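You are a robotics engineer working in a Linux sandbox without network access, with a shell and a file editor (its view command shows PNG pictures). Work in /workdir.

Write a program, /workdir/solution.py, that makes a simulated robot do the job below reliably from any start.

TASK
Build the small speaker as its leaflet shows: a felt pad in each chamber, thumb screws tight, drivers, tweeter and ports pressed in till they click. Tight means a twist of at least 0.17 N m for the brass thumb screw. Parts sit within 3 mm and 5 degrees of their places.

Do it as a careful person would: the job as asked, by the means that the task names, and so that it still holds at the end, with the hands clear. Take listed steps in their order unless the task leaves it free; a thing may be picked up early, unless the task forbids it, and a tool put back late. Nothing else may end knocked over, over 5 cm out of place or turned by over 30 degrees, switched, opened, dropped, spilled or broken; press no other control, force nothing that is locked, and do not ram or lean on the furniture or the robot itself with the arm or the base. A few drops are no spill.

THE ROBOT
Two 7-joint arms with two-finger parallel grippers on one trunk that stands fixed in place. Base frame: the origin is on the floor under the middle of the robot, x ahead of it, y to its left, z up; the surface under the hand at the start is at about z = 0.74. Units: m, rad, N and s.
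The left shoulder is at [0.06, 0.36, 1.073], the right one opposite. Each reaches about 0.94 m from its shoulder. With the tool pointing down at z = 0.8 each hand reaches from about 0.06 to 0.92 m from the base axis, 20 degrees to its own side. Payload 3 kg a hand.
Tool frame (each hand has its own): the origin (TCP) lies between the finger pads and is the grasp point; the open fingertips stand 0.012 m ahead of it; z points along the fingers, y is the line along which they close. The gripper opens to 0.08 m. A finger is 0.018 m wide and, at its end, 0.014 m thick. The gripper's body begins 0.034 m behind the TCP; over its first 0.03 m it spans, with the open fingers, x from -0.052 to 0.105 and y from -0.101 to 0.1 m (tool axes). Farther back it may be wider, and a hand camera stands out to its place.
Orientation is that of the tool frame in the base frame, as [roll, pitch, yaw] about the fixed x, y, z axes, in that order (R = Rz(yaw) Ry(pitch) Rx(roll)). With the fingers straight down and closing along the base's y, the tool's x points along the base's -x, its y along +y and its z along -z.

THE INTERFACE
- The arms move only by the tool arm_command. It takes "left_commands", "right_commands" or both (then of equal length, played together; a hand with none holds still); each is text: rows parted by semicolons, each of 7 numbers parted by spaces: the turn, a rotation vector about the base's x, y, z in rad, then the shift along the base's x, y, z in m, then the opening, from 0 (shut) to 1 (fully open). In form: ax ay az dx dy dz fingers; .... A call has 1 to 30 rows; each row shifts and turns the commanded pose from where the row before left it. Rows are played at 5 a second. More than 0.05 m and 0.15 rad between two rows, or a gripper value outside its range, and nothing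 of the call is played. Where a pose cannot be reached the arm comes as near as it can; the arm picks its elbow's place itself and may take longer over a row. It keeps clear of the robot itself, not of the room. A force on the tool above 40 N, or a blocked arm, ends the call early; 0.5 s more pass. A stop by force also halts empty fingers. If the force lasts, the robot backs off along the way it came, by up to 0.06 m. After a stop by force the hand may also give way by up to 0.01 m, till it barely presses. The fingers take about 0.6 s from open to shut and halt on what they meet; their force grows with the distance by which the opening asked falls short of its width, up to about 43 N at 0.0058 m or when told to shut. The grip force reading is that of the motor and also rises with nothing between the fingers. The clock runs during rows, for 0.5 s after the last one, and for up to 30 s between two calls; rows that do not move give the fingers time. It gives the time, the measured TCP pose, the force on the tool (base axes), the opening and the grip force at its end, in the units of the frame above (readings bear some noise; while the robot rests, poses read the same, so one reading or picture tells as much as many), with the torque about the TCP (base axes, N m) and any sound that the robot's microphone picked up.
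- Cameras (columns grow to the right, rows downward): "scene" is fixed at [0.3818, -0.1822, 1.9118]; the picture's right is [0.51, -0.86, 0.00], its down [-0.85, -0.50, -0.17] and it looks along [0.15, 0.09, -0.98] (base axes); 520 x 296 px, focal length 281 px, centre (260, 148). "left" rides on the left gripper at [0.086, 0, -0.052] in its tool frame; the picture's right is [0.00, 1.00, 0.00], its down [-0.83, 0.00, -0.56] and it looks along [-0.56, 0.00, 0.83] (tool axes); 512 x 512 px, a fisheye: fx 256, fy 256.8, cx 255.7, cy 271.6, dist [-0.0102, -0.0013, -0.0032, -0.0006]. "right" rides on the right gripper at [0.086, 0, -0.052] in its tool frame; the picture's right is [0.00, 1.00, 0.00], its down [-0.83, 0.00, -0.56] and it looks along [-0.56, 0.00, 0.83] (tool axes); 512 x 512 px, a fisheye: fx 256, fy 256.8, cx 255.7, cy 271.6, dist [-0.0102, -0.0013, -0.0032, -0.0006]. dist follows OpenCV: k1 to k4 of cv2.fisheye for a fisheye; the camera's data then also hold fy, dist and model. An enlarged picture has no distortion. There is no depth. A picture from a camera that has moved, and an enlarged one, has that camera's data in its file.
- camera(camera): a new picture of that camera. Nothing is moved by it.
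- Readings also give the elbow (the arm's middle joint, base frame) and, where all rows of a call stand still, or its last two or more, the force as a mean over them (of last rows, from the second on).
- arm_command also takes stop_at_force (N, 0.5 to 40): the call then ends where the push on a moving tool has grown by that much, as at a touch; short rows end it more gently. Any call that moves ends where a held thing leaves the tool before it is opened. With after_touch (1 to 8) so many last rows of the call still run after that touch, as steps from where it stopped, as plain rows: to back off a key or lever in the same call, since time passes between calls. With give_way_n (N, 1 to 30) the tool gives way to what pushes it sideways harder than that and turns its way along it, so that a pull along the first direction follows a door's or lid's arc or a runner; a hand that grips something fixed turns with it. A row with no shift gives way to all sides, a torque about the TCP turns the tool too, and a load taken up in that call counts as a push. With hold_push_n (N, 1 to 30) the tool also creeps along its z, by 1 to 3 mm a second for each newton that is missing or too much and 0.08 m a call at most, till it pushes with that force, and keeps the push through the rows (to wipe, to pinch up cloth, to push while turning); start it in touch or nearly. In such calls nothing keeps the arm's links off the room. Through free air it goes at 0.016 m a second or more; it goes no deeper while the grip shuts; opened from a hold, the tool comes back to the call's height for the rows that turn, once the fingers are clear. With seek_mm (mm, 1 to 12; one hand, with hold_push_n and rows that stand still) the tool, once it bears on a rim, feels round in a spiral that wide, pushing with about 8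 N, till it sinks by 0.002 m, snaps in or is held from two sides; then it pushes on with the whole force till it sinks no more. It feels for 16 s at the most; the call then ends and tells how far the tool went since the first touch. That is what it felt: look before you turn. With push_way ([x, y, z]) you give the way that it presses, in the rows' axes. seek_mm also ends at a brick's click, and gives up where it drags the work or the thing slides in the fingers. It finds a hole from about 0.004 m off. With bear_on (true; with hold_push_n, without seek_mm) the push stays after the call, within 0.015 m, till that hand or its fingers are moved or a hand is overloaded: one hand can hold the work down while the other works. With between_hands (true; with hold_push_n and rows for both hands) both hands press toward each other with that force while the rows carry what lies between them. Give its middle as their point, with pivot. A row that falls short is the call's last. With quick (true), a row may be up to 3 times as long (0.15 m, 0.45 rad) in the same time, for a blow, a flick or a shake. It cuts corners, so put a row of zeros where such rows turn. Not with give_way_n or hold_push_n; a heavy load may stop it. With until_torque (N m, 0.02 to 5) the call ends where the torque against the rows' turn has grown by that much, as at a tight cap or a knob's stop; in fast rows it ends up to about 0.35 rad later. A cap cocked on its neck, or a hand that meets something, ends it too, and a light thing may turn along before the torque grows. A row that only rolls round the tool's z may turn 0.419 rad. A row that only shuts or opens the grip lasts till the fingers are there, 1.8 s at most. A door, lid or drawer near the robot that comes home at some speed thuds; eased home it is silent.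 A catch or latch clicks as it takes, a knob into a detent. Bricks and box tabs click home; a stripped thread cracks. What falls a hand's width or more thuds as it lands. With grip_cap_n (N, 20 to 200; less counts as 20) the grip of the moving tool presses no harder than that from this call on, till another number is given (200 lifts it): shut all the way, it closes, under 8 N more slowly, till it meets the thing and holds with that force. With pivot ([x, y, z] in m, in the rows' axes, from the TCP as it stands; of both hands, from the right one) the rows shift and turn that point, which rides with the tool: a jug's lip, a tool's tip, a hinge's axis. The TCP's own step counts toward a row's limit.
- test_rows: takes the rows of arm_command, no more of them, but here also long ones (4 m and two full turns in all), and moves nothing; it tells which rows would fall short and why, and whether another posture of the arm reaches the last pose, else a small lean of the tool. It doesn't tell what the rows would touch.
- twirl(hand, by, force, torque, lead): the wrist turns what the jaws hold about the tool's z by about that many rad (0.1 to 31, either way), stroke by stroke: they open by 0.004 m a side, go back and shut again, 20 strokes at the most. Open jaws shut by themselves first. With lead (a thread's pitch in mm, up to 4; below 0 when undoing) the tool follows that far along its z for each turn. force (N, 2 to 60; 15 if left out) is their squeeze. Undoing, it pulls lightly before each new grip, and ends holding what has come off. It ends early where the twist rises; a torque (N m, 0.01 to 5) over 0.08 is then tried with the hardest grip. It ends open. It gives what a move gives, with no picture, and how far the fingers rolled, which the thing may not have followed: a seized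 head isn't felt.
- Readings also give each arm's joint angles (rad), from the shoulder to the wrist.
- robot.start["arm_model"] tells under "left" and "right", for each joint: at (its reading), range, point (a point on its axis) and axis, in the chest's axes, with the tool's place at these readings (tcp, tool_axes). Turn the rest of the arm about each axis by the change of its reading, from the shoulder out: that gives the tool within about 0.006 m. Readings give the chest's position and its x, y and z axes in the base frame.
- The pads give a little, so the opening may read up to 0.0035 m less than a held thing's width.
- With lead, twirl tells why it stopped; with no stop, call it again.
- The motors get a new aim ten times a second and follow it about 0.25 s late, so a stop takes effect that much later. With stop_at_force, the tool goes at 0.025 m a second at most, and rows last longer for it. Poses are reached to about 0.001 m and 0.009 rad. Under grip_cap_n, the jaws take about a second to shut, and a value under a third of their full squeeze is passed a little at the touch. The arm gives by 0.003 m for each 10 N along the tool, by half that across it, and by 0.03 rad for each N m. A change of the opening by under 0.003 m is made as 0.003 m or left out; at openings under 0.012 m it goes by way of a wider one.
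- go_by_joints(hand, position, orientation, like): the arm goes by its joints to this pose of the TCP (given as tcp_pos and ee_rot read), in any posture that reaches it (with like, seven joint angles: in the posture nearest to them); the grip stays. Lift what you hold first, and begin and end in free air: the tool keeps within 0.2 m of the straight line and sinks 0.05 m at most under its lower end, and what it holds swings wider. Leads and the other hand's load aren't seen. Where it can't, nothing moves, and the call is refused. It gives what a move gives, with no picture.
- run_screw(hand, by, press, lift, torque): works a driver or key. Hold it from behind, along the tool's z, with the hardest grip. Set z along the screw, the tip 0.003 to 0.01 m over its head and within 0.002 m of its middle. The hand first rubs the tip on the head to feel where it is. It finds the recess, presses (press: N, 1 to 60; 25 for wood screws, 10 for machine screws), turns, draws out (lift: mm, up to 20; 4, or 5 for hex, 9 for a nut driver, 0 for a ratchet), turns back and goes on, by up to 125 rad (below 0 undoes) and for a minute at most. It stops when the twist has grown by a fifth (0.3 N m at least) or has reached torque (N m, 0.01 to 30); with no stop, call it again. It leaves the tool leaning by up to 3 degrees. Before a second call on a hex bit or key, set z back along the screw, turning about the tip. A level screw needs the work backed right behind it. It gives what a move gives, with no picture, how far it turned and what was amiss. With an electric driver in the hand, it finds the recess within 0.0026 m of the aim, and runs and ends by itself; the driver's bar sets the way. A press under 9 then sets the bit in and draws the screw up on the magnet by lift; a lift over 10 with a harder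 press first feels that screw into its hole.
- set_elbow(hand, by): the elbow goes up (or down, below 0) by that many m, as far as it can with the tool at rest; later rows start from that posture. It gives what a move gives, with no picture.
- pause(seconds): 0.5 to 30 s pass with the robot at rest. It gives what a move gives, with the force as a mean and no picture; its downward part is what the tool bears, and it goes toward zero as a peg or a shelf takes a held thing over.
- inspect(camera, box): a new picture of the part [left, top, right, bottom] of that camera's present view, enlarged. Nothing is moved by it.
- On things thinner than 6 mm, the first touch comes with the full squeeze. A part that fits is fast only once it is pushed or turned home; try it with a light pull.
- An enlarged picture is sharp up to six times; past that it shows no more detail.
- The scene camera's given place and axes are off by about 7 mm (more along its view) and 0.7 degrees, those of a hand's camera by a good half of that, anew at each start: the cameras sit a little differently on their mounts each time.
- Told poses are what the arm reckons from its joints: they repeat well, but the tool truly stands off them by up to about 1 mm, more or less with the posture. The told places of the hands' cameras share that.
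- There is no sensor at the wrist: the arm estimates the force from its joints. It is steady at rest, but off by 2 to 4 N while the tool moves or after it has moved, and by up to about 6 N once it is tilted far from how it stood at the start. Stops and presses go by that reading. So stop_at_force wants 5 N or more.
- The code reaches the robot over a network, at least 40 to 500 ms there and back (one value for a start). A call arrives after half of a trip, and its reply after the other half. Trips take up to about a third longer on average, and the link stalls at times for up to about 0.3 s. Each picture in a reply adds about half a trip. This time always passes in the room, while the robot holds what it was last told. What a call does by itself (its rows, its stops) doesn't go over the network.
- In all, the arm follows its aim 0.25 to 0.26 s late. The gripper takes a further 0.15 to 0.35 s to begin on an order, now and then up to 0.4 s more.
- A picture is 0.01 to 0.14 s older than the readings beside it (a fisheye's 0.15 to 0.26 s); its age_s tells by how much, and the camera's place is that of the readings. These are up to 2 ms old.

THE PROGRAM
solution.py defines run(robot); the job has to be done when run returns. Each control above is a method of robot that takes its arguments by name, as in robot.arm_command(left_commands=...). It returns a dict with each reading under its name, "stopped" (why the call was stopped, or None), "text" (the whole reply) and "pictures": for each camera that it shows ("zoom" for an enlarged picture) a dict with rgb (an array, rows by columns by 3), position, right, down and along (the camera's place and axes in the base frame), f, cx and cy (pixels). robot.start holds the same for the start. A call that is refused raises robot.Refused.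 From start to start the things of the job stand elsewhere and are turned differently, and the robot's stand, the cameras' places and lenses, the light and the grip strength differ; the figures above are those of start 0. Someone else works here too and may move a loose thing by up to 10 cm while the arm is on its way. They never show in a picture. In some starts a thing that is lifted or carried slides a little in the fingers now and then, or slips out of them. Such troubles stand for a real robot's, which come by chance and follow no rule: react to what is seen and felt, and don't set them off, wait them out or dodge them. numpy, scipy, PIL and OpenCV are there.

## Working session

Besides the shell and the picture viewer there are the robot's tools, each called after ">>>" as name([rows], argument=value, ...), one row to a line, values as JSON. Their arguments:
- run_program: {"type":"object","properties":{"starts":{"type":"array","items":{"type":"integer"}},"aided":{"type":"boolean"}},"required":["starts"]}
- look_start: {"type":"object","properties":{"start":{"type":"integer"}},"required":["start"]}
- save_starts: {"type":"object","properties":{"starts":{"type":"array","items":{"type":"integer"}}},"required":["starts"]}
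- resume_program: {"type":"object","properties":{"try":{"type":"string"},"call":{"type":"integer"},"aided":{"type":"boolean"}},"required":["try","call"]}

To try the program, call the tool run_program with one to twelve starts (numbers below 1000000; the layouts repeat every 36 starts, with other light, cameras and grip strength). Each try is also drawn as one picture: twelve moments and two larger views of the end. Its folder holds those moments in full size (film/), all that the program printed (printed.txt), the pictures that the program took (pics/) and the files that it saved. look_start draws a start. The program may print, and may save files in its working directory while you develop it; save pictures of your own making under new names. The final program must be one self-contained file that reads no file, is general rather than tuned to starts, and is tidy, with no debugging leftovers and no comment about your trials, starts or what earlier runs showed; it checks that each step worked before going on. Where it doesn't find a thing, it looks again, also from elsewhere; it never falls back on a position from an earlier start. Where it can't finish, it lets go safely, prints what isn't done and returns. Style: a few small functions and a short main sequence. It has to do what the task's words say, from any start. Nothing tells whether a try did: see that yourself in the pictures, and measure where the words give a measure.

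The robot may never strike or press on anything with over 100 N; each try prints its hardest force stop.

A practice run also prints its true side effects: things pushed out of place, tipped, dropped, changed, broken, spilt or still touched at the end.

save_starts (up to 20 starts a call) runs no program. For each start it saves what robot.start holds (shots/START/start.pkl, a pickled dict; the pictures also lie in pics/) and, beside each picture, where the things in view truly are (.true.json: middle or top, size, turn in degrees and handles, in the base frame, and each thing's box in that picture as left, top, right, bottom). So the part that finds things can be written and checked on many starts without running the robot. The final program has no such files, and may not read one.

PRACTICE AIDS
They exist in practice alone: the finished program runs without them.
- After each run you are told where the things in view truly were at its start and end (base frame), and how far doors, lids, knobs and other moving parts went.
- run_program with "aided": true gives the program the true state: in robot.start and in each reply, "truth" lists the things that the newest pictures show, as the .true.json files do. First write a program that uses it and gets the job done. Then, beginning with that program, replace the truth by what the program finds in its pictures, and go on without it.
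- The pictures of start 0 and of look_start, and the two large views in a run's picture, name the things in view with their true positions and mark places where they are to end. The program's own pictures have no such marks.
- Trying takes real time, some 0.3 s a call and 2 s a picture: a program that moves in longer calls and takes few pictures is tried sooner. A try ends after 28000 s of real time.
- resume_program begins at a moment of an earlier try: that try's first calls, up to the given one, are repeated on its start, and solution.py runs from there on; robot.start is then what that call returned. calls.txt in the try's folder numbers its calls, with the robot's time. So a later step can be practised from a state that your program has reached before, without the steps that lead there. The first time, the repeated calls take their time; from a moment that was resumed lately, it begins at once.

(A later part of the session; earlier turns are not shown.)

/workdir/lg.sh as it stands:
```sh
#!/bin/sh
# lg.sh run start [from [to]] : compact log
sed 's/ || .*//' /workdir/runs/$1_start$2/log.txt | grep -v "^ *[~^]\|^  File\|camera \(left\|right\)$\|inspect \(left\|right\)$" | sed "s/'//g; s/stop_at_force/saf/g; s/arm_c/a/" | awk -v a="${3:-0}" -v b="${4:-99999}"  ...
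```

```bash
cd /workdir; cat src/h_look.py src/i_carry.py
```

```text
# ---------------------------------------------------------------- finding things

def look_from(bench, eye, yaw=PI, arms=None):
    """A view from as near the given place as a hand camera gets."""
    steps = (0, 0.04, -0.04, 0.08, -0.08, 0.12, -0.12, 0.17, -0.17, 0.22, -0.22, 0.28, -0.28, -0.35)
    poses = [tool(eye + (x, y, z - 0.052), yaw) @ frame(-X * 0.086) for x, y, z in product(steps, steps, (0, 0.05))]
    costs = [30 * dist(at(T, (0.086, 0, -0.052)), eye) for T in poses]
    arm, _, T = cheapest([(arm, options(bench, arm, poses, [arm.shape()] * len(poses), costs, margin=0.03))
                          for arm in arms or bench.arms], 'a place to look from')
    travel(bench, arm, T)
    return arm, arm.look()


def look_round(bench, spot):
    """Three views of the spot from different sides."""
    eye = np.r_[spot[:2], max(spot[2] + 0.2, 0.99)]
    arm, first = look_from(bench, eye - (0.1, 0, 0))
    return [first] + [look_from(bench, eye + (0.01, y, 0), arms=[arm])[1] for y in (0.07, -0.07)]


def survey(bench):
    """Views of the whole table; each survey takes them from other places."""
    shift = np.random.default_rng(len(bench.views)).uniform(-0.04, 0.04, 3) * bool(bench.views)
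    views = []
    for arm, (a, b) in zip(bench.arms, ((0.36, 0.1), (-0.36, -0.1))):
        for x, y in ((0.34, a), (0.64, a), (0.64, b), (0.34, b)):
            views.append(look_from(bench, shift + (x, y, 1.1), arms=[arm])[1])
        points = grid(level(0.55, 0, TABLE), (0.2, 0.42), 0.01)
        arm.camera.wood = np.median(np.vstack([v.sample(v.tint, points)[v.sample(v.clear, points) > 0.99] for v in views[-4:]]), 0)
    bench.views = bench.views[-8:] + views
    return views


def calibrate(bench, arm):
    """Finds the cabinet and, from three sides of it, how the camera sits on its mount."""
    middle, outward = bench.cabinet[:3, 3], heading(bench.cabinet[:3, 3] - arm.chain.points[0])
    views = [look_from(bench, at(tool(middle + UP * 0.13, outward + yaw), (0.07, 0, -0.052)), outward + yaw, [arm])[1]
             for yaw in (3.6, 1.8, 0.1)]
    guess = next(CABINET.guesses(views, level(*middle[:2], TABLE), 0.14), bench.cabinet)

    def place(x, sunk):
        arm.camera.mount = x[3:] + [0, 0, sunk, 0, 0, 0]
        for view in views:
            view.settle()
        return guess @ level(x[0], x[1], 0, x[2])

    spread = [0.02, 0.02, 0.05, 0.004, 0.004, 0.008, 0.004, 0.004, 0.004]
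    x, share, sunk = max(((*fit_edges(views, CABINET.edges, lambda x: place(x, sunk), spread, 0.006), sunk)
                          for sunk in (-0.012, -0.006, 0, 0.006)), key=lambda fit: fit[1])
    bench.cabinet = place(x, sunk)
    if share < CABINET.good:
        raise Mishap('the cabinet was not made out')


def align_arms(bench):
    """Calibrates both cameras, and makes the left arm's readings agree with the right's on where the cabinet is."""
    left, right = bench.arms
    calibrate(bench, right)
    first = bench.cabinet
    calibrate(bench, left)
    if np.linalg.norm(gap := first[:3, 3] - bench.cabinet[:3, 3]) < 0.005:  # or else someone has moved it
        bench.cabinet, left.camera.offset = first, left.camera.offset + gap
        left.play(STILL)


def best_found(kind, found, n=1):
    if len(found) < n or found[n - 1][0] < 0.45:
        raise Mishap(f'the {kind.name} was not found')
    return [T for _, T in found[:n]]


def learn_bench(bench):
    """Looks the table over and finds the big things on it."""
    bench.cabinet, bench.blocks, bench.tall, bench.leads = None, [], [], {}
    views, table, half = survey(bench), level(0.63, 0, TABLE), (0.38, 0.5)
    bench.cabinet = next(CABINET.guesses(views, table, half))
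    align_arms(bench)
    for view in views:
        view.settle()
    for y in (0, 0.7):  # this kit's leaflet and its neighbour's
        leaflet, = best_found(LEAFLET, find(LEAFLET, bench.masked(views), level(0.86, y, TABLE), (0.12, 0.25)))
        bench.tall += easel(level(*leaflet[:2, 3], TABLE, heading(leaflet[:3, 0])))
    bench.high[1] = leaflet[1, 3] - 0.17
    baffle, = best_found(BAFFLE, find(BAFFLE, bench.masked(views), shifted(table, UP * 0.022), half))
    bench.leads[BAFFLE] = [baffle]
    bench.blocks.append((shifted(baffle, -UP * 0.012), (0.048, 0.055)))
    a, b = best_found(BRACE, [(merit, T) for merit, T in find(BRACE, bench.masked(views), table, half) if T[2, 2] > 0.9], 2)
    bench.leads[BRACE] = [a, b]
    bench.blocks.append((level(*(a[:2, 3] + b[:2, 3]) / 2, TABLE + 0.027, heading(a[:3, 0])), (0.065, 0.05)))
    bench.blocks += [(T, HOLDER.high[:2]) for merit, T in find(HOLDER, bench.masked(views), table, half)[:1] if merit > HOLDER.good]
    bench.see_clutter(views)
    bench.see_edges()
    bench.foreign = widened(1.0 * (bench.clutter & (MAP[..., 1] > leaflet[1, 3] - 0.31)), 0.006) > 0


def locate(bench, kind):
    """The pose of a loose part of this kind: where one was last seen, or else anywhere on the table."""
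    for leniency in (1, 0.85, 0.7, 0.55):
        if not bench.leads.get(kind):
            views = survey(bench) if kind in bench.leads else bench.views[-8:]
            found = bench.search(kind, views, np.array([0.6, 0, TABLE]), 0.7)
            bench.leads[kind] = [T for merit, T in found[:5] if merit > 0.5 * leniency * kind.good]
        while bench.leads[kind]:
            spot = at(bench.leads[kind].pop(0), kind.middle)
            views = look_round(bench, spot)
            for merit, T in bench.search(kind, views, spot, 0.13):
                middle = at(T, kind.middle)
                if merit > leniency * kind.good and all(dist(middle, at(known, kind.middle)) > 0.015 for known in bench.leads[kind]):
                    bench.see_clutter([view.without(at(T, 1.25 * (kind.points - kind.middle) + kind.middle)) for view in views])
                    bench.clutter[np.linalg.norm(MAP[..., :2] - middle[:2], axis=2) < min(kind.size, 0.04) + 0.006] = False
                    return T
    raise Missing(f'no loose {kind.name} was found')


def sight(bench, arm, closed):
    """Finds the speaker afresh from where the hand is. If it cannot, it looks from higher up and returns False."""
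    kind, old = BAFFLE if closed else CABINET, level(*bench.cabinet[:2, 3], RIM, heading(bench.cabinet[:3, 0]))
    views = [arm.look().without(*bench.parts())]
    T, merit = max((kind.fit(views, shifted(old, 0.004 * way), FLAT) for way in (0 * X, X, -X, Y, -Y)), key=lambda fit: fit[1])
    if merit > 0.55:
        bench.cabinet = T
        return True
    views = [look_from(bench, old[:3, 3] + UP * 0.24, heading(arm.T[:3, 0]), [arm])[1]]
    guesses = [old, *kind.guesses(views, level(*old[:2, 3], RIM - kind.length), 0.14)]
    T, merit = max((kind.fit(views, guess, FLAT) for guess in guesses), key=lambda fit: fit[1])
    if merit > 0.55:
        bench.cabinet = T @ level(0, 0, 0, PI * (T[:3, 0] @ old[:3, 0] < 0))
    return False


# ---------------------------------------------------------------- fetching a part

def picks(bench, arm, T, grips, margin):
    """Yields (cost, grip) for the grips that the arm can take on the part at T, if need be a little higher."""
    grips = grips + [g._replace(jaws=g.width + 0.009, cost=g.cost + 1) for g in grips if g.width]
    poses, shapes, costs = [T @ g.G for g in grips], [whole_hand(g.jaws) for g in grips], [g.cost for g in grips]
    for cost, i, pose in options(bench, arm, poses, shapes, costs, 0.005, margin):
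        yield cost, grips[i]._replace(G=inv(T) @ pose)


def rough_grips(kind, T):
    """Grips on a small part from all sides, good only for moving it. Skew ones and those that barely reach it cost more."""
    leans = [0 * X] + [rot(UP * way)[0] * np.radians(lean) for way in compass(12) for lean in (12, 20, 27, 34, 42, 52)]
    grips = []
    for lean, yaw, (hold, width), short in product(leans, compass(24), kind.holds, (0, 0.5, 1)):
        R = rot(lean) @ tool(0, yaw)[:3, :3]
        G = inv(T) @ backed(frame(at(T, UP * hold) - unit(R[:, 2] * [1, 1, 0]) * short * (0.003 + 0.25 * width), R), 0.002)
        x, y, z = at(inv(G), kind.points).T
        passed, pinched = y[(np.abs(x) < 0.018) & (z < 0.015)], y[(np.abs(x) < 0.008) & (z < 0.008)]
        if z.min() > -0.031 and len(pinched) and (jaws := round(np.ptp(passed) + 0.009, 3)) <= 0.08:
            cost = 4 * abs(G[2, 1]) + 1.5 * short + 300 * (np.ptp(passed) - np.ptp(pinched))
            grips.append(Grip(G @ frame(Y * (passed.min() + passed.max()) / 2), 0, jaws, False, cost))
    return grips


def depth(kind, seat):
    """How far below the rim the seated part ends."""
    return kind.length - seat[2, 3]


def placings(bench, arm, kind, held, jaws, seats):
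    """Yields (cost, seat, turned seat) for the ways in which the arm can put a part that it holds so."""
    ways = [(seat, seat @ level(0, 0, 0, turn)) for seat in seats for turn in kind.turns]
    poses = [bench.cabinet @ turned_seat @ inv(held) for _, turned_seat in ways]
    costs = [3 * dist(at(T, X * 0.086)[:2], bench.cabinet[:2, 3]) for T in poses]
    slack = max(0.006, depth(kind, seats[0]) - 0.012)
    for cost, i, _ in options(bench, arm, poses, [whole_hand(round(jaws, 3))] * len(poses), costs, slack):
        yield cost, *ways[i]


def apart(first, second):
    """Whether two hands can have these grips at once."""
    a, b = ([at(grip.G, piece) for width in (grip.width, grip.jaws) for piece in hand(width)[:6]]
            + [at(grip.G, np.vstack(hand(0)[6:]))] for grip in (first, second))
    gap = lambda p, q: cKDTree(np.vstack(p)).query(np.vstack(q), distance_upper_bound=0.02)[0].min()
    return gap(a[-1:], b) > 0.009 and gap(a, b[-1:]) > 0.009 and gap(a, b) > 0.003


def retreat(giving, taking):
    """The poses through which the giving hand draws back from the taking one."""
    return [shifted(backed(giving, back), 0.6 * min(back, 0.05) * taking[:3, 2]) for back in (0.017, 0.034, 0.05, 0.07, 0.09)]


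def meeting(bench, giver, first, second):
    """A pose of the part, over a free place, at which the other hand can take it over; or None."""
    taker, relief = bench.other(giver), bench.relief(0.02)
    across = unit(first.G[:3, 2] - second.G[:3, 2])
    down = unit(np.cross(np.cross(across, first.G[:3, 2] + second.G[:3, 2] - 0.05 * first.G[:3, 0]), across))
    side = Y * np.sign(taker.home[1, 3])
    R = np.c_[side, -UP, np.cross(side, -UP)] @ np.array([across, down, np.cross(across, down)])
    shape = np.vstack([at(backed(grip.G, back), whole_hand(grip.jaws)) for grip in (first, second) for back in (0, 0.09)])
    poses = []
    for (k, spot), yaw, pitch in product(enumerate(bench.free_spots()[::7]), (0, 0.5, -0.5), (0, -0.4)):
        P = frame(spot, rot(UP * yaw) @ rot(Y * pitch) @ R)
        rise = lift(np.maximum(relief, TABLE + 0.04), at(P, shape)) + 0.025
        poses.append((20 * rise + abs(yaw) + abs(pitch) + 4 * abs(spot[1]) + 0.025 * k, shifted(P, UP * rise)))
    for _, P in sorted(poses, key=lambda pose: pose[0]):
        giving, taking = P @ first.G, P @ second.G
        if P[2, 3] < 1.1 and reaches(giver, giving, relief, 0.1) and reaches(taker, taking, relief, 0.1):
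            if len(drift(giver, giver.chain.posture(giving)[0], way := retreat(giving, taking), relief)) == len(way):
                return P
    return None


def plan(bench, kind, T, seats):
    """Which arm takes the part with which grip, and the second grip and the meeting if it is handed over."""
    failures, dice = bench.failures(kind, T), np.random.default_rng(len(bench.in_vain))

    def best(grips, n, margin=0.003):
        grips = [grip._replace(cost=grip.cost + failures * dice.random()) for grip in grips]  # not the same way again
        found = [(cost, arm, grip) for arm in bench.arms for cost, grip in islice(picks(bench, arm, T, grips, margin), n)]
        return sorted(found, key=lambda pick: pick[0])

    def seating(arm, grip):
        return next(placings(bench, arm, kind, inv(grip.G), grip.width + 0.01, seats), [np.inf])[0]

    finals = [grip for grip in kind.grips if grip.final]
    cost, arm, grip = min([(cost + seating(arm, grip), arm, grip) for cost, arm, grip in best(finals, 5)]
                          + [(np.inf, None, None)], key=lambda way: way[0])
    if cost < np.inf:
        return arm, grip, None
    others = best([grip for grip in kind.grips if not grip.final], 6)
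    for _, arm, grip in others if kind is not FELT else []:
        seconds = (g for g in sorted(finals, key=lambda g: g.G[2, 2]) if angle(g.G[:3, 2], grip.G[:3, 2]) > 1.2 and apart(grip, g))
        for second in islice(seconds, 3):
            if seating(bench.other(arm), second) < np.inf and (P := meeting(bench, arm, grip, second)) is not None:
                return arm, grip, (second, P)
    for _, arm, grip in best(kind.grips, 1) or best(rough_grips(kind, T), 1, 0.001):
        return arm, grip._replace(final=False), None
    bench.leads[kind].append(T)
    raise Mishap(f'no hand gets to the {kind.name}')


def pick(bench, arm, kind, T, grip):
    """Takes the part at T, after a last look that it is still there."""
    arm.jaws = grip.jaws
    travel(bench, arm, backed(T @ grip.G, 0.05), [T @ grip.G])
    bottom = at(T, kind.points)[:, 2].min()
    seen, merit = kind.fit(bench.masked([arm.zoom(kind, T)], bottom, 0.8 * kind.length), T, FLAT)
    if merit < 0.35 or dist(at(seen, kind.middle), at(T, kind.middle)) > 0.015:
        raise Mishap(f'the {kind.name} is no longer there')
    T = seen if isinstance(kind, Plate) else T  # one view does not place a round part better than three did
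    goal = T @ grip.G
    arm.move(backed(goal, 0.025))
    arm.feel(goal)
    if dist(arm.p, goal[:3, 3]) > 0.004:
        raise Mishap(f'the hand met something on its way to the {kind.name}')
    arm.grasp(kind, T, grip)
    arm.feel(shifted(arm.aim, 0.03 * (T[:3, 2] if T[2, 2] > 0.75 else UP)), force=5.5 if T[2, 3] > RIM else 15)
    if arm.stopped:
        arm.feel(goal)
        arm.release()
        raise Mishap(f'the {kind.name} is stuck')


def hand_over(bench, giver, second, P):
    """Passes the load to the other hand, which it returns."""
    taker, kind = bench.other(giver), giver.load
    travel(bench, giver, P @ inv(giver.held), retreat(P @ inv(giver.held), P @ second.G))
    giver.check_load()
    P = giver.T @ giver.held
    taker.jaws, goal = second.jaws, P @ second.G
    travel(bench, taker, backed(goal, 0.06), [goal], alone=False)
    taker.move(backed(goal, 0.02))
    taker.feel(goal)
    giver.play(STILL[:1], giver.aim)
    taker.grasp(kind, P, second)
    giver.release(0.01)
    giver.let_go_at = None
    giver.move(*retreat(giver.aim, goal))
    park(bench, giver)
    return taker


def lay_down(bench, arm):
    """Puts the load down on a free place, tilted as nearly as can be the way it is best picked up."""
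    shape, kind, poses, costs = arm.shape(), arm.load, [], []
    for (k, spot), yaw, lean in product(enumerate(bench.free_spots()[:60:6]), compass(8), np.radians(range(-20, 51, 10))):
        T = tool(spot, yaw, lean)
        poses.append(shifted(T, UP * (TABLE - at(T @ arm.held, kind.points)[:, 2].min())))
        costs.append(0.15 * k + 5 * abs(angle((T @ arm.held)[:3, 2], UP) - kind.tilts[0]))
    costs += np.random.default_rng(int(1e5 * arm.p[2])).random(len(poses))
    _, _, T = cheapest([(arm, options(bench, arm, poses, [shape] * len(poses), costs, 0.03, 0.015))], 'a free place')
    travel(bench, arm, shifted(T, UP * 0.02))
    arm.feel(shifted(T, -UP * 0.003), force=6)
    arm.release(0.01)


def in_a_seat(bench, T, seats):
    gaps = [np.abs(T[:3, 3] - at(bench.cabinet, seat[:3, 3])) for seat in seats]
    return T[2, 2] > 0.98 and any((gap < (0.03, 0.03, 0.007)).all() for gap in gaps)


def fetch(bench, kind, seats):
    """Returns an arm that holds a part of this kind ready for one of the seats. An awkward one is first laid down elsewhere."""
    for _ in range(4):
        T = locate(bench, kind)
        arm, grip, passing = plan(bench, kind, T, seats)
        arm.let_go_at = T
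        bench.in_vain.append((kind.name, at(T, kind.middle)))
        if in_a_seat(bench, T, seats) and bench.failures(kind, T) < 2:
            raise Mishap(f'the {kind.name} may need only finishing')
        pick(bench, arm, kind, T, grip)
        bench.in_vain.pop()
        if passing:
            return hand_over(bench, arm, *passing)
        if grip.final:
            return arm
        lay_down(bench, arm)
        bench.leads[kind].insert(0, arm.let_go_at)
        arm.let_go_at = None
    raise Mishap(f'no good grip on the {kind.name} was found')
```

```bash
cd /workdir; cat src/j_steps.py; cat src/z_dev.py; cat build.sh
```

```text
# ---------------------------------------------------------------- fitting a part

def line_up(bench, arm, seat, gap):
    """Brings the load this far over the seat and looks at both. Tells whether it can go down from there."""
    kind, planned = arm.load, arm.held
    over = lambda: shifted(bench.cabinet @ seat @ inv(planned), UP * (depth(kind, seat) + gap))
    aside = (UP * 0.07 - unit(over()[:3, 0] * [1, 1, 0]) * 0.08) * (kind is BAFFLE)  # so as to see past it
    travel(bench, arm, shifted(over(), aside))
    if not sight(bench, arm, bench.closed):
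        return False
    if kind is BAFFLE:
        arm.move(over())
    return arm.check_load() and angle(planned[:3, 2], arm.held[:3, 2]) < 0.12


def lower(bench, arm, target, entry):
    """Feels the load down to the target, from the height at which it enters. Tells whether it got there."""
    kind, seated = arm.load, target @ inv(arm.held)
    rise = max(lift(bench.relief(0.003), at(seated, whole_hand(round(arm.loose, 3)))), 0)
    end = shifted(seated, UP * (rise + (0.004 if kind is FELT else -0.003)))  # the jaws must open above the braces to let felt go
    home = lambda: (arm.T @ arm.held)[2, 3] - target[2, 3] - rise < max(0.005, 0.2 * entry)
    arm.move(shifted(seated, UP * max(entry, rise)))
    arm.feel(end)
    if not home() and kind is not FELT:
        arm.play(STILL * 4, hold_push_n=8, push_way=[0, 0, -1])
        if not home():
            arm.play(STILL, hold_push_n=8, seek_mm=4, push_way=[0, 0, -1])
        if not home():
            arm.feel(shifted(arm.aim, UP * (end[2, 3] - arm.p[2])))
        if home() and isinstance(kind, Round):  # it may only have given way in the fingers
            arm.check_load(ground=RIM)
    return home() and angle((arm.T @ arm.held)[:3, 2], UP) < 0.15


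def insert(bench, arm, seats):
    """Sets the load into the handiest of the seats and lets go. After two misses it aims a little off."""
    kind, offs = arm.load, cycle((0, 0, 0.002, -0.002))
    for gap in np.linspace(0.019, 0.037, 7):
        _, _, seat = next(placings(bench, arm, kind, arm.held, arm.loose, seats), (0, 0, None))
        if seat is None:
            raise Mishap(f'no hand gets to a seat for the {kind.name}')
        if line_up(bench, arm, seat, gap):
            target = shifted(bench.cabinet @ seat, next(offs) * unit(arm.T[:3, 0] * [1, 1, 0]))
            if lower(bench, arm, target, depth(kind, seat) + 0.004):
                return arm.release()
    raise Mishap(f'the {kind.name} does not go into its seat')


def hover(bench, kind, seat, jaws, point):
    """Brings a hand over the point of the seated part and checks that the part is there.

    Returns the arm and its pose with the fingertips at that point."""
    for _ in range(3):
        poses = [tool(at(bench.cabinet @ seat, point) + UP * 0.012, yaw) for yaw in compass(24)]
        costs = lambda arm: [3 * dist(at(T, X * 0.086)[:2], bench.cabinet[:2, 3]) + dist(T, arm.T) for T in poses]
        arm, i, _ = cheapest([(arm, options(bench, arm, poses, [whole_hand(jaws)] * 24, costs(arm), 0.004))
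                              for arm in bench.arms], f'the seat of the {kind.name}')
        arm.jaws = 0.07
        travel(bench, arm, shifted(poses[i], UP * 0.05))
        if sight(bench, arm, bench.closed or kind is BAFFLE):
            break
    T = bench.cabinet @ seat
    free = FLAT * [0.01 if kind is BRACE else 1, 1, 1, 1, 1, 1]
    seen, merit = kind.fit([arm.zoom(kind, T).without(*bench.parts())], T, free, about=T, ground=RIM)
    if merit < (0.3 if isinstance(kind, Plate) else 0.6) or dist(seen[:3, 3], T[:3, 3]) > (0.004 if kind in (SCREW, BRACE) else 0.007):
        raise Mishap(f'the {kind.name} is not in its seat')
    arm.jaws = jaws
    goal = frame(at(T, point) + UP * 0.012, poses[i][:3, :3])
    arm.move(shifted(goal, UP * 0.02), shifted(goal, UP * 0.02))
    return arm, goal


def press(bench, kind, seat):
    """Presses on the part's rim with the fingertips till it is home; those that click have to."""
    jaws = {DRIVER: 0.05, TWEETER: 0.028}.get(kind, 0.0)
    arm, goal = hover(bench, kind, seat, jaws, X * 0.033 * (kind is BAFFLE))
    arm.feel(shifted(goal, -UP * 0.008), force=6)
    if not -0.003 < arm.p[2] - goal[2, 3] < 0.008:
        raise Mishap(f'the {kind.name} is not in its seat')
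    for force in (12, 22, 30) if isinstance(kind, Round) else (10,):
        arm.play(STILL * 5, hold_push_n=force)
        if 'snap' in arm.text:
            return
    if abs(arm.p[2] - goal[2, 3]) > 0.003:
        raise Mishap(f'the {kind.name} does not go home')


def tighten(bench, kind, seat):
    """Turns the screw in till the twist on it is well over the 0.17 N m that count as tight."""
    arm, goal = hover(bench, kind, seat, 0.034, -UP * 0.01)
    arm.feel(goal)
    for _ in range(5):
        arm.call('twirl', hand=arm.side, by=31, force=60, torque=0.22, lead=0.8)
        if 'torque asked for' in arm.text:
            return
    raise Mishap(f'the {kind.name} does not tighten')


def check_chamber(bench, kind, seat):
    """Looks that a felt pad lies on the chamber's floor."""
    floor = shifted(bench.cabinet @ seat, -UP * kind.length)
    _, view = look_from(bench, np.r_[floor[:2, 3], 0.98])
    found = find(kind, bench.masked([view], FLOOR), floor, 0.035)
    if not any(merit > 0.35 and T[2, 2] > 0.9 and abs(at(inv(floor), at(T, kind.middle))[0]) < 0.035 for merit, T in found):
        raise Mishap(f'the {kind.name} is not in its chamber')


# ---------------------------------------------------------------- the job

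LEAFLET_STEPS = [  # the part, its seats in the cabinet's frame, and what finishes and checks it there
    (BRACE, [level(x, 0, -0.015, PI / 2) for x in (0.0385, -0.0385)], press),
    (FELT, [level(x, 0, -0.071) for x in (0.085, 0, -0.085)], check_chamber),
    (BAFFLE, [frame()], press),
    (SCREW, [level(x, y, 0.019) for x, y in SCREW_SEATS], tighten),
    (DRIVER, [level(x, 0, 0.01) for x in (0.074, -0.074)], press),
    (TWEETER, [level(0, 0, 0.01)], press),
    (PORT, [level(x, 0, 0.008) for x in (0.1275, -0.1275)], press)]


def free_hands(bench):
    """Lays down what is held and takes the hands up."""
    for arm in sorted(bench.arms, key=lambda arm: arm.load is not None):
        try:
            if arm.load:
                lay_down(bench, arm)
        except Mishap:
            if arm.load:
                arm.feel(shifted(arm.aim, UP * (TABLE - arm.p[2])), force=6)
                arm.release()
        if arm.p[2] < 1:
            arm.follow([backed(arm.aim, 0.05)])


def install(bench, kind, seats, finish):
    """Fills the seats with parts of this kind; what goes wrong is tried again."""
    seats = list(seats)
    for _ in range(len(seats) + 12):
        for arm in bench.arms:
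            arm.let_go_at = None
        empty = [seat for seat in seats if not bench.failures(kind, bench.cabinet @ seat)] or seats
        try:
            insert(bench, fetch(bench, kind, empty), empty)
        except Mishap as why:
            print(f'Trying again, as {why}.')
            free_hands(bench)
        for T in [arm.let_go_at for arm in bench.arms if arm.let_go_at is not None][:1]:
            i = int(np.argmin([dist(at(bench.cabinet, seat[:3, 3])[:2], T[:2, 3]) for seat in seats]))
            if dist(at(bench.cabinet, seats[i][:3, 3])[:2], T[:2, 3]) < 0.05 and finished(bench, kind, seats[i], finish):
                bench.fitted.append((kind, seats.pop(i)))
            else:
                bench.leads[kind].insert(0, T)
        if not seats:
            return
    raise Missing(f'a {kind.name} could not be fitted')


def finished(bench, kind, seat, finish):
    try:
        finish(bench, kind, seat)
        bench.closed |= kind is BAFFLE
        return True
    except Mishap as why:
        print(f'Trying again, as {why}.')
        free_hands(bench)
        return False


def retry(step, *arguments):
    for _ in range(3):
        try:
            return step(*arguments)
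        except Mishap as why:
            failure = why
    raise Missing(failure)


def run(robot):
    bench = Bench([Arm(robot, 'left'), Arm(robot, 'right')])
    try:
        retry(learn_bench, bench)
        for kind, seats, finish in LEAFLET_STEPS:
            install(bench, kind, seats, finish)
        print('The speaker is built.')
    except (Missing, Mishap) as why:
        left = [f'{len(seats) - sum(k is kind for k, _ in bench.fitted)} x {kind.name}' for kind, seats, _ in LEAFLET_STEPS]
        print(f'Not finished, as {why}. Still to fit: {", ".join(item for item in left if item[0] != "0")}.')
        free_hands(bench)
    for arm in bench.arms:
        with suppress(Mishap):
            park(bench, arm)


# ======== dev only
import pickle, functools, traceback
np.set_printoptions(precision=4, suppress=True, linewidth=220)
LOG = open('log.txt', 'w')
def log(*a):
    print(*a, file=LOG, flush=True)
SPY = None
TN = {'felt pad': 'felt', 'thumb screw': 'brass thumb screw', 'driver': 'cone driver', 'tweeter': 'dome tweeter', 'port': 'port tube', 'brace': 'window brace', 'baffle': 'small baffle', 'cabinet': 'speaker cabinet'}
class Spy:
    def __init__(s, robot, n=0):
        s._r = robot; s.start = robot.start; s.Refused = robot.Refused; s.n = n; s.truth = robot.start.get('truth', []); s.all = {}; s.truths = {}
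    def __getattr__(s, name):
        if name.startswith('_'): raise AttributeError(name)
        def f(**kw):
            s.n += 1
            opts = {k: v for k, v in kw.items() if not k.endswith('_commands') and k not in ('like', 'orientation', 'position', 'hand')}
            try: r = getattr(s._r, name)(**kw)
            except s.Refused as e:
                log(f'  #{s.n} {name} {opts} REFUSED {e}'); raise
            if name in ('camera', 'inspect'):
                s.truth = r.get('truth', []); s.truths[s.n] = s.truth; pickle.dump(s.truths, open('truths.pkl', 'wb'))
                for t in s.truth: s.all[t['name'], tuple(t['centre'])] = t
                log(f'  #{s.n} {name} {kw["camera"]}'); return r
            extra = [l for l in r['text'].split('\n') if not l.startswith(('left_', 'right_', 'chest', 'time_s', 'left joints', 'right joints', 'stops so far'))]
            hs = [h for h in ('left', 'right') if kw.get('hand') == h or h + '_commands' in kw]
            extra = [l.split('; the commanded')[0].replace('the force on the tool changed by as much as was asked', 'TOUCH') for l in extra]
            rows = sum(v.count(';') + 1 for k, v in kw.items() if k.endswith('_commands'))
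            st = ' '.join(f"{h[0].upper()} p{r[h+'_tcp_pos']} F{r[h+'_ft_force']} w{r[h+'_opening']} q7 {r[h+'_joint angles'][6]}" for h in hs if h + '_tcp_pos' in r)
            log(f"  #{s.n} {name[:5]}{rows or ''} t{r.get('time_s')} {st} {opts or ''} {extra or ''}".replace(', ', ',') + ' || ' + ' '.join(str(r.get(h + '_joint angles')) + ' || rot' + str(r.get(h + '_ee_rot')) + ' g' + str(r.get(h + '_gripper_force')) + ' M' + str(r.get(h + '_wrist_torque')) for h in hs))
            return r
        return f
def show(T):
    return f"{T[:3,3].round(4)} yaw {np.degrees(heading(T[:3,0])):.1f} tilt {np.degrees(angle(T[:3,2],UP)):.0f}"
def vs(kind, T):
    c = at(T, kind.middle); tt = [t for t in SPY.truth if TN.get(kind.name, '?') in t['name'] and 'rack' not in t['name']]
    if not tt: return ''
    t = min(tt, key=lambda t: dist(t['centre'], c))
    return f"[err {np.round((c - t['centre']) * 1000, 1)} true tilt {t['tilt']} yaw {t['yaw']}]"
def wrap_fn(owner, name, after=None, before=None):
    fn = owner[name] if isinstance(owner, dict) else getattr(owner, name)
    @functools.wraps(fn)
    def g(*a, **k):
        t0 = time.process_time()
        if before: log(f'> {name}', before(*a, **k))
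        try: r = fn(*a, **k)
        except (Mishap, Missing) as e:
            if not getattr(e, 'told', 0): log(f'!! {name}: {e}'); e.told = 1
            raise
        if after: log(f'< {name} {time.process_time() - t0:.0f}s', after(r, *a, **k))
        return r
    owner.__setitem__(name, g) if isinstance(owner, dict) else setattr(owner, name, g)
KINDS = {k.name: k for k in (BRACE, FELT, BAFFLE, SCREW, DRIVER, TWEETER, PORT)}
def save_state(b, tag):
    d = dict(b.__dict__); d.pop('arms'); d['views'] = []
    d['leads'] = {k.name: v for k, v in b.leads.items()}; d['fitted'] = [(k.name, s) for k, s in b.fitted]
    pickle.dump(dict(bench=d, cams=[(a.camera.mount, a.camera.wood) for a in b.arms], offset=b.arms[0].camera.offset, start=FIRST, n=SPY.n, truth=list(SPY.all.values())), open(f'state_{tag}.pkl', 'wb'))
def load_state(b, st):
    d = dict(st['bench']); d['leads'] = {KINDS[k]: v for k, v in d['leads'].items()}; d['fitted'] = [(KINDS[k], s) for k, s in d['fitted']]
    b.__dict__.update(d)
    for a, (m, w) in zip(b.arms, st['cams']): a.camera.mount, a.camera.wood = m, w
    b.arms[0].camera.offset = st.get('offset', np.zeros(3))
G = globals()
lean = lambda T: f"lean {np.degrees(angle(T[:3,2],-UP)):.0f} cam {np.degrees(heading(T[:3,0])):.0f}"
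wrap_fn(G, 'calibrate', after=lambda r, b, a, *_: f"{a.side} {a.camera.mount} {show(b.cabinet)} {vs(CABINET, b.cabinet)}")
wrap_fn(G, 'best_found', before=lambda k, f, n=1: f"{k.name} {[(round(float(m), 2), show(T)) for m, T in f[:n + 1]]}")
wrap_fn(G, 'learn_bench', after=lambda r, b: f"low {b.low} blocks {[show(T) for T, _ in b.blocks]}")
wrap_fn(Bench, 'search', after=lambda r, b, k, *a: f"{k.name} " + ' | '.join(f"{m:.2f} {T[:3,3].round(3)} t{np.degrees(angle(T[:3,2],UP)):.0f}" for m, T in r[:6]))
wrap_fn(G, 'locate', after=lambda T, b, k: f"{show(T)} {vs(k, T)}")
wrap_fn(G, 'plan', after=lambda r, b, k, T, s: f"{r[0].side} final {r[1].final} w {r[1].width} {lean(T @ r[1].G)}" + (f" meet {r[2][1][:3,3].round(3)} giver {lean(r[2][1] @ r[1].G)} taker {lean(r[2][1] @ r[2][0].G)}" if r[2] else ''))
wrap_fn(G, 'fetch', before=lambda b, k, s: (save_state(b, SPY.n), f"===== {k.name} ({len(s)} to go) after call {SPY.n}")[1])
wrap_fn(G, 'sight', after=lambda r, b, a, c: f"{r} {show(b.cabinet)} {vs(BAFFLE if c else CABINET, b.cabinet)}")
wrap_fn(Arm, 'check_load', after=lambda r, a, *_, **k: f"{r} held {a.held[:3,3].round(4)} z {a.held[:3,2].round(3)} {vs(a.load, a.T @ a.held)}")
wrap_fn(G, 'slide', after=lambda r, v, o, T, a: f"merit {r[1]:.2f} moved {np.round((inv(a) @ r[0] - inv(a) @ T)[:3,3] * 1000, 1)} turned {np.degrees(angle(r[0][:3,2], T[:3,2])):.0f}")
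wrap_fn(Arm, 'go_by_joints', before=lambda a, q: f'{a.side} {a.q} -> {q}')
wrap_fn(G, 'glide')
wrap_fn(G, 'align_arms', after=lambda r, b: b.arms[0].camera.offset)
wrap_fn(G, 'lower', after=lambda r, b, a, T, e: f"{r} part {(a.T @ a.held)[:3,3].round(4)} target {T[:3,3].round(4)}")
wrap_fn(Plate, 'in_hand', after=lambda r, k, v, T, a, g: f"merit {r[1]:.2f} moved {np.round((inv(a) @ r[0] - inv(a) @ T)[:3,3] * 1000, 1)} turned {np.degrees(angle(r[0][:3,2], T[:3,2])):.0f}")
wrap_fn(Arm, 'grasp', after=lambda r, a, k, T, g: f"held {a.held[:3,3].round(4)} z {a.held[:3,2].round(3)}")
for n in ('insert', 'hand_over', 'lay_down', 'free_hands', 'survey'): wrap_fn(G, n, before=lambda *a: '')
wrap_fn(G, 'finished', before=lambda b, k, s, f: s[:3, 3], after=lambda r, *a: r)
for cls in (Round, Plate):
    def logged(fit):
        def g(self, views, T, free, *a, **k):
            r = fit(self, views, T, free, *a, **k)
            who = traceback.extract_stack(limit=2)[0].name
            if who in ('pick', 'sight', 'hover'): log(f"  fit {who} {self.name} merit {r[1]:.2f} moved {np.round((r[0][:3,3] - T[:3,3]) * 1000, 1)} turned {np.degrees(rotvec(r[0][:3,:3] @ T[:3,:3].T)).round(1)} {vs(self, r[0])}")
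            return r
        return g
    cls.fit = logged(cls.fit)
class Abort(Exception): pass
LIMIT = [7]
def count(fn):
    def g(*a):
        LIMIT[0] -= 1
        if LIMIT[0] < 0: save_state(a[0], SPY.n); raise Abort()
        return fn(*a)
    return g
free_hands = count(free_hands)
def progress(fn):
    def g(*a):
        r = fn(*a)
        if r: LIMIT[0] = 6
        return r
    return g
finished = progress(finished)
real_run = run
def run(robot):
    global SPY, FIRST
    SPY = Spy(robot); FIRST = robot.start
    try: dev_run(SPY)
    except Abort: print('ABORT')
    except Exception:
        log(traceback.format_exc()); print(traceback.format_exc()[-120:])
dev_run = real_run
#!/bin/sh
# build.sh [dev [extra]]
cd /workdir
if [ "$1" = dev ]; then cat src/[a-w]_*.py src/z_dev.py ${2:+src/zz_$2.py} > solution.py; else cat src/[a-w]_*.py > solution.py; fi
python3 -c "import ast;ast.parse(open('solution.py').read())" && wc -l solution.py
```

```bash
cd /workdir; cat lib.py; cat t87.py; cat t88.py; cat lq.sh; ls runs | tail -30; ls
```

```text
import glob,json,pickle,sys,os,warnings
from PIL import Image
for f in sorted(glob.glob('/workdir/src/[a-w]_*.py')): exec(compile(open(f).read(),f,'exec'))
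np.set_printoptions(precision=4, suppress=True, linewidth=220)
def load(f):
    f=f.replace('.png','')
    p=json.load(open(f+'.json')); p['rgb']=np.array(Image.open(f+'.png').convert('RGB')); return p
def show(T):
    return f"{T[:3,3].round(4)} yaw {np.degrees(heading(T[:3,0])):.2f} z {T[:3,2].round(3)}"
def tile(ims,cols,out='m.png'):
    w=max(i.shape[1] for i in ims);h=max(i.shape[0] for i in ims)
    W=np.zeros((h*((len(ims)+cols-1)//cols),w*cols,3),np.uint8)
    for k,i in enumerate(ims):
        if i.ndim==2: i=np.dstack([i]*3)
        W[h*(k//cols):h*(k//cols)+i.shape[0],w*(k%cols):w*(k%cols)+i.shape[1]]=np.clip(i,0,255)
    Image.fromarray(W).save(out)
def crop(v,rgb,point,half,n=100):
    "upright crop + function that maps 3d points into it"
    T=along(point,point-v.eye); im=cv2.remap(rgb,*[a.astype(np.float32).copy() for a in np.moveaxis(v.project(grid(T,half,half/n)),-1,0)],cv2.INTER_CUBIC)
    f=dist(point,v.eye)*n/half
    def to(P):
        c=(P-v.eye)@T[:3,:3]; return c[:,:2]/c[:,2:]*f+n
    return im,to

import re
class Run:
    "views and bench of a logged run, by call number"
    def __init__(s,run,start):
        s.d=f'/workdir/runs/{run:03d}_start{start}/' ; s.log=open(s.d+'log.txt').read().split('\n')
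        fs=[f for f in sorted(glob.glob(s.d+'pics/*.png'),key=lambda f:int(os.path.basename(f).split('_')[0])) if not os.path.basename(f).startswith('000_')]
        s.calls=[];op={'left':.08,'right':.08};P={}
        for l in s.log:
            m=re.match(r'  #(\d+) (camera|inspect) (\w+)',l)
            if m: s.calls.append((int(m[1]),m[2],m[3],op[m[3]]))
            for h,w in re.findall(r' ([LR]) p\[[^]]*\] F\[[^]]*\] w([\d.]+)',l): op['left' if h=='L' else 'right']=float(w)
        s.files={c[0]:(f,)+c[1:] for c,f in zip(s.calls,fs)}
        s.states=sorted(int(f.split('_')[-1][:-4]) for f in glob.glob(s.d+'state_[0-9]*.pkl'))
        s.at(0)
    def at(s,n):
        k=max([k for k in s.states if k<=n],default=s.states[0] if s.states else 'learn')
        s.st=st=pickle.load(open(s.d+f'state_{k}.pkl','rb'))
        class R: start=st['start']
        s.bench=b=Bench([Arm(R,'left'),Arm(R,'right')])
        K={k.name:k for k in (BRACE,FELT,BAFFLE,SCREW,DRIVER,TWEETER,PORT)}
        d=dict(st['bench']); d['leads']={K[k]:v for k,v in d['leads'].items()}; d['fitted']=[(K[k],x) for k,x in d['fitted']]
        b.__dict__.update(d)
        L=[re.search(r"'\[(.*?)\] yaw (\S+)",l) for l in s.log if l.startswith('> best_found leaflet')][-2:]
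        if len(L)==2: b.tall=[x for m in L for x in easel(level(*np.array(m[1].split(),float)[:2],TABLE,np.radians(float(m[2]))))]
        for a,(m,w) in zip(b.arms,st['cams']): a.camera.mount,a.camera.wood=m,w
        b.arms[0].camera.offset=st.get('offset',np.zeros(3))
        return b
    def view(s,n):
        f,ctl,side,w=s.files[n]; arm=s.bench.arms[side=='right']; p=load(f); v=View(p,arm.camera)
        if ctl=='camera': v.clear[415:]=0; T=v.told@inv(arm.perch)
        else:
            pos=[l for l in s.log if (m:=re.match(r'  #(\d+) .* [LR] p\[',l)) and int(m[1])<n and f' {side[0].upper()} p[' in l][-1]
            q=np.array(eval(pos.split(' || ')[1])); T=arm.chain.forward(q)[0]; T[:3,3]=v.told[:3,3]-T[:3,:3]@arm.perch[:3,3]
            m=re.search(r'rot(\[[^]]*\])',pos)
            if m: T=frame(eval(re.search(r'p(\[[^]]*\])',pos)[1]),Rotation.from_euler('xyz',eval(m[1])).as_matrix())
        T=shifted(T,arm.camera.offset); v=v.without(*(at(T,piece) for piece in hand(round(w,3))[:6])); v.rgb=p['rgb']; v.tool=T; v.arm=arm
        return v
    def truth(s,n):
        return pickle.load(open(s.d+'truths.pkl','rb'))[n]
def draw(v,pts,k=2,col=(0,255,0),im=None):
    im=cv2.resize(v.rgb,None,fx=k,fy=k,interpolation=cv2.INTER_CUBIC) if im is None else im
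    for u in v.project(pts): cv2.circle(im,tuple((k*u+(k-1)/2).round().astype(int).tolist()),1,col,-1)
    return im
from lib import *
R=Run(25,48); b=R.at(69)
cab=level(0.589,0.04,0.84,np.radians(90))
for k in (29,31,33,64,67,69,53,55,60):
    v=R.view(k); v.camera=Camera(); v.settle()
    T,m=max((CABINET.fit([v],shifted(cab,(x,y,0)),FLAT*[1,1,50,1,1,1]) for x in (-.008,0,.008) for y in (-.008,0,.008)),key=lambda f:f[1])
    print(k,R.files[k][2],v.eye.round(3),'cam',np.degrees(heading(v.tool[:3,0])).round(),((T[:3,3]-cab[:3,3])*1000).round(1),np.degrees(heading(T[:3,0])).round(1),round(m,2), json.load(open(R.files[k][0][:-4]+'.json')).get('age_s'))
print([ (t['name'],t['centre']) for t in R.truth(69) if 'cab' in t['name']])
p=json.load(open(R.files[69][0][:-4]+'.json')); print(p)
from lib import *
out={False:[],True:[]}
for run,s in [(int(a),int(b)) for a,b in (x.split('/') for x in sys.argv[1:])]:
    R=Run(run,s); last=None; n=0; held=None; kind=None; phase=None
    for l in R.log:
        if m:=re.match(r'  #(\d+) camera',l): last=int(m[1])
        if m:=re.match(r'> fetch ===== ([a-z ]+) \(',l): kind={k.name:k for k,_,_ in LEAFLET_STEPS}[m[1]]
        if m:=re.match(r'< grasp \S+ held \[(.*?)\]',l): held=np.array(m[1].split(),float)
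        if l.startswith(('> insert','> finished')): phase=l[2]
        if m:=re.match(r'< sight \S+ True \[(.*?)\] yaw (\S+) tilt \d+ \[err \[(.*?)\]',l):
            b=R.at(last); closed=b.closed or (kind is BAFFLE and phase=='f'); n+=1
            if closed and n%4: continue
            T=level(*np.array(m[1].split(),float),np.radians(float(m[2]))); e=np.array(m[3].split(),float)/1000
            if np.linalg.norm(e)>0.004: continue
            b.cabinet=T; v=R.view(last).without(*b.parts()); K=BAFFLE if closed else CABINET
            if phase=='i':
                if kind is BRACE: v=v.without(*BRACE.bodies(v.tool@frame(held,X*PI)))
                elif kind is BAFFLE: v=v.without(at(v.tool,block((-.07,-.2,0),(.07,.2,.016),.02)))
                else: v=v.without(at(v.tool@frame(held,X*PI),kind.points))
            fits=[K.fit([v],T@frame((x,y,0)),FLAT) for x,y in ((0,0),(.006,0),(-.006,0),(.013,0),(-.013,0),(0,.005),(0,-.005),(0,.011),(0,-.011))]
            ok=[dist(f[0][:3,3],T[:3,3])<0.003 for f in fits]
            out[closed].append((fits[0][1],max([f[1] for f,o in zip(fits,ok) if not o],default=0),*ok,f'{s}/{last}/{kind.name[:4]}{phase}'))
for c,v in out.items():
    A=np.array([x[:-1] for x in v],float); print('closed' if c else 'open',len(v),'true',np.percentile(A[:,0],[0,5,25,50]).round(2),'false',np.percentile(A[:,1],[50,75,95,100]).round(2),'capture',A[:,2:].mean(0).round(2),'close calls',[(x[-1],round(x[0],2),round(x[1],2)) for x in v if x[1]>x[0]-0.1])
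#!/bin/sh
# quiet log: without plain moves
/workdir/lg.sh "$@" | grep -v "^  #[0-9]* a[0-9]* [^{[]*\[[^]]*\] F\[[^]]*\] w[0-9.]* q7 [-0-9.]* *$" | grep -v "^> check_load\|^< sight\|^> free_h\|^> insert\|^    \|^< grasp" | sed 's/ turned \[[^]]*\]//; s/true tilt/tt/'
022_start16
022_start17
022_start2
022_start4
022_start9
023_start4
024_start1
024_start13
024_start14
024_start15
024_start17
024_start3
024_start4
024_start5
024_start6
024_start7
024_start8
024_start9
025_start36
025_start37
025_start38
025_start41
025_start43
025_start46
025_start47
025_start48
025_start49
025_start51
025_start52
025_start53
M.pkl
build.sh
cand0.pkl
cand1.pkl
cande0.pkl
cande1.pkl
dm.py
e1.py
e10.py
e2.py
e3.py
e30.py
e31.py
e32.py
e33.py
e4.py
e5.py
e6.py
e7.py
e8.py
e9.py
ed.py
fake.py
fake2.py
fake3.py
held.pkl
held.py
lg.sh
lib.py
lq.sh
m.png
m1.png
m2.png
m3.png
mont.py
o1.txt
o2.txt
old
pics
runs
shots
solution.py
src
src_021
src_022
src_024
src_025
start0
summ.py
summ2.py
t1.py
t10.py
t11.py
t12.py
t2.py
t20.py
t21.py
t22.py
t23.py
t24.py
t25.py
t26.py
t27.py
t28.py
t29.py
t3.py
t30.py
t31.py
t32.py
t33.py
t34.py
t35.py
t36.py
t37.py
t38.py
t39.py
t4.py
t40.py
t41.py
t42.py
t43.py
t44.py
t45.py
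t46.py
t47.py
t48.py
t49.py
t5.py
t50.py
t51.py
t52.py
t53.py
t54.py
t55.py
t56.py
t57.py
t58.py
t59.py
t6.py
t60.py
t61.py
t62.py
t63.py
t64.py
t65.py
t66.py
t67.py
t68.py
t69.py
t7.py
t70.py
t71.py
t72.py
t73.py
t74.py
t75.py
t76.py
t77.py
t78.py
t8.py
t80.py
t81.py
t82.py
t83.py
t84.py
t85.py
t86.py
t87.py
t88.py
t9.py
tp.py
tq.py
tr.py
```

```bash
cd /workdir; W=200 ./lq.sh 025 46 | tail -60
```

```text
  #99 a10 t273.7 L p[0.4067,0.0015,0.8372] F[0.1,4.3,11.4] w0.0 q7 -0.237 {hold_push_n: 10} 
< finished 1s True
> fetch ===== felt pad (3 to go) after call 99
< search 14s felt pad 1.18 [0.768 0.12  0.76 ] t0 | 1.16 [0.773 0.209 0.76 ] t0 | 1.12 [0.91  0.221 0.76 ] t0 | 0.62 [ 0.432 -0.313  0.767] t90 | 0.56 [ 0.755 -0.158  0.763] t132 | 0.45 [ 0.579 -0.226
< search 4s felt pad 1.29 [0.768 0.121 0.76 ] t0 | 1.24 [0.772 0.209 0.76 ] t0 | 1.18 [0.909 0.221 0.76 ] t0 | 0.52 [ 0.747 -0.157  0.754] t143 | 0.18 [ 0.747 -0.079  0.801] t90 | 0.17 [0.735 0.035 0.
< locate 19s [0.7676 0.121  0.76  ] yaw 0.0 tilt 0 [err [ 1.6 -1.   0. ] tt 0 yaw 12.0]
< plan 0s left final True w 0.054 lean 0 cam 135
  fit pick felt pad merit 0.93 moved [ 1.1 -0.4  0. ] [err [ 2.8 -1.4  0. ] tt 0 yaw 12.0]
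  #110 a10 t315.2 L p[0.7687,0.1215,0.7554] F[1.1,1.7,2.0] w0.0743 q7 -0.305 {saf: 8} 
  #112 a12 t320.6 L p[0.7683,0.122,0.7854] F[1.0,0.9,0.9] w0.0377 q7 -0.305 {saf: 15} 
< check_load 0s True held [ 0.0011  0.0003 -0.0015] z [-0.003  0.007 -1.   ] [err [ 2.3 -5.1  0.4] tt 0 yaw 15.0]
  #116 a9 t329.9 L p[0.4454,0.0081,0.8413] F[0.5,1.4,1.4] w0.0377 q7 0.166 {saf: 8} 
< lower 0s True part [0.444  0.0081 0.8428] target [0.4433 0.0085 0.7693]
> finished [ 0.     0.    -0.071]
< finished 1s True
> fetch ===== felt pad (2 to go) after call 119
< search 1s felt pad 1.30 [0.773 0.209 0.76 ] t0 | 1.16 [0.91  0.221 0.76 ] t0
< locate 3s [0.7725 0.2091 0.76  ] yaw 0.0 tilt 0 [err [ 1.5 -0.9  0. ] tt 0 yaw -151.0]
< plan 0s left final True w 0.054 lean 0 cam 180
  fit pick felt pad merit 0.89 moved [1.5 1.1 0. ] [err [3.  0.2 0. ] tt 0 yaw -151.0]
  #129 a10 t356.2 L p[0.7735,0.2099,0.7554] F[0.7,2.2,1.2] w0.0736 q7 0.344 {saf: 8} 
  #131 a12 t361.1 L p[0.7735,0.2104,0.7848] F[1.0,1.7,0.4] w0.0377 q7 0.342 {saf: 15} 
< check_load 0s True held [ 0.0004  0.0001 -0.0031] z [ 0.001 -0.002 -1.   ] [err [ 1.3 -2.6 -0.3] tt 0 yaw -171.0]
  #135 a9 t369.4 L p[0.5285,0.0256,0.837] F[0.5,0.8,1.1] w0.0377 q7 0.524 {saf: 8} 
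< lower 0s True part [0.5273 0.0248 0.8401] target [0.5269 0.0253 0.7693]
> finished [ 0.085  0.    -0.071]
< finished 1s True
> fetch ===== felt pad (1 to go) after call 138
< search 1s felt pad 1.21 [0.91  0.222 0.76 ] t0 | 0.93 [0.908 0.222 0.767] t90
< locate 2s [0.9099 0.2217 0.76  ] yaw 0.0 tilt 0 [err [ 0.9 -0.3  0. ] tt 0 yaw -53.0]
< plan 2s left final False w 0 lean 42 cam -60
  fit pick felt pad merit 0.91 moved [-0.8  0.8  0. ] [err [0.2 0.4 0. ] tt 0 yaw -53.0]
  #148 a10 t400.2 L p[0.9009,0.2387,0.7552] F[-2.1,4.6,1.1] w0.0636 q7 1.663 {saf: 8} 
  #149 a2 t401.4 L p[0.9009,0.239,0.7552] F[-1.5,4.5,1.9] w0.0326 q7 1.663  [stopped in row 2 (left hand): the held thing left the tool]
!! grasp: the grip on the felt pad failed
> fetch ===== felt pad (1 to go) after call 151
< search 1s felt pad 1.18 [0.917 0.202 0.76 ] t0 | 0.95 [0.913 0.202 0.767] t90
< locate 3s [0.9167 0.2018 0.76  ] yaw 0.0 tilt 0 [err [ 1.7 -1.2  0. ] tt 0 yaw -104.0]
!! plan: no hand gets to the felt pad
> fetch ===== felt pad (1 to go) after call 158
< search 2s felt pad 0.36 [ 0.424 -0.332  0.767] t90 | 0.29 [ 0.403 -0.351  0.767] t90 | -0.09 [ 0.41  -0.372  0.767] t90 | -0.10 [ 0.454 -0.349  0.767] t90 | -0.12 [ 0.426 -0.351  0.767] t90 | -1.88 
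< search 5s felt pad 1.00 [ 0.744 -0.155  0.76 ] t154 | 0.48 [ 0.741 -0.007  0.77 ] t117 | 0.17 [ 0.751 -0.081  0.753] t112 | -0.11 [0.74  0.032 0.757] t96
< locate 11s [ 0.7437 -0.1553  0.7597] yaw -18.4 tilt 154 [err [ 221.6 -184.2    9.7] tt 0 yaw -171.0]
!! plan: no hand gets to the felt pad
> fetch ===== felt pad (1 to go) after call 172
< search 1s felt pad 1.24 [0.916 0.202 0.76 ] t0 | 0.88 [0.913 0.201 0.767] t90
< locate 2s [0.9164 0.2022 0.76  ] yaw 0.0 tilt 0 [err [ 1.4 -0.8  0. ] tt 0 yaw -104.0]
!! plan: no hand gets to the felt pad
> fetch ===== felt pad (1 to go) after call 181
< search 3s felt pad 1.03 [ 0.745 -0.16   0.76 ] t155 | 0.50 [0.734 0.041 0.805] t31 | 0.48 [ 0.734 -0.007  0.775] t123 | 0.06 [ 0.736 -0.08   0.749] t115 | 0.00 [ 0.668 -0.098  0.794] t0
< locate 5s [ 0.7445 -0.16    0.76  ] yaw 12.6 tilt 155 [err [ 221.6 -184.2   10.1] tt 0 yaw -171.0]
!! plan: no hand gets to the felt pad
> fetch ===== felt pad (1 to go) after call 189
< search 1s felt pad 1.25 [0.916 0.202 0.76 ] t0 | 0.88 [0.913 0.201 0.767] t90
< locate 2s [0.9164 0.2022 0.76  ] yaw 0.0 tilt 0 [err [ 1.4 -0.8  0. ] tt 0 yaw -104.0]
!! plan: no hand gets to the felt pad
> fetch ===== felt pad (1 to go) after call 198
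< search 3s felt pad 1.00 [ 0.744 -0.159  0.76 ] t152 | 0.49 [ 0.743 -0.008  0.766] t136 | 0.20 [ 0.751 -0.083  0.755] t111 | 0.11 [0.72  0.029 0.769] t93
< locate 4s [ 0.7435 -0.159   0.7602] yaw -6.7 tilt 152 [err [ 222.  -184.8   10.1] tt 0 yaw -171.0]
!! plan: no hand gets to the felt pad
```

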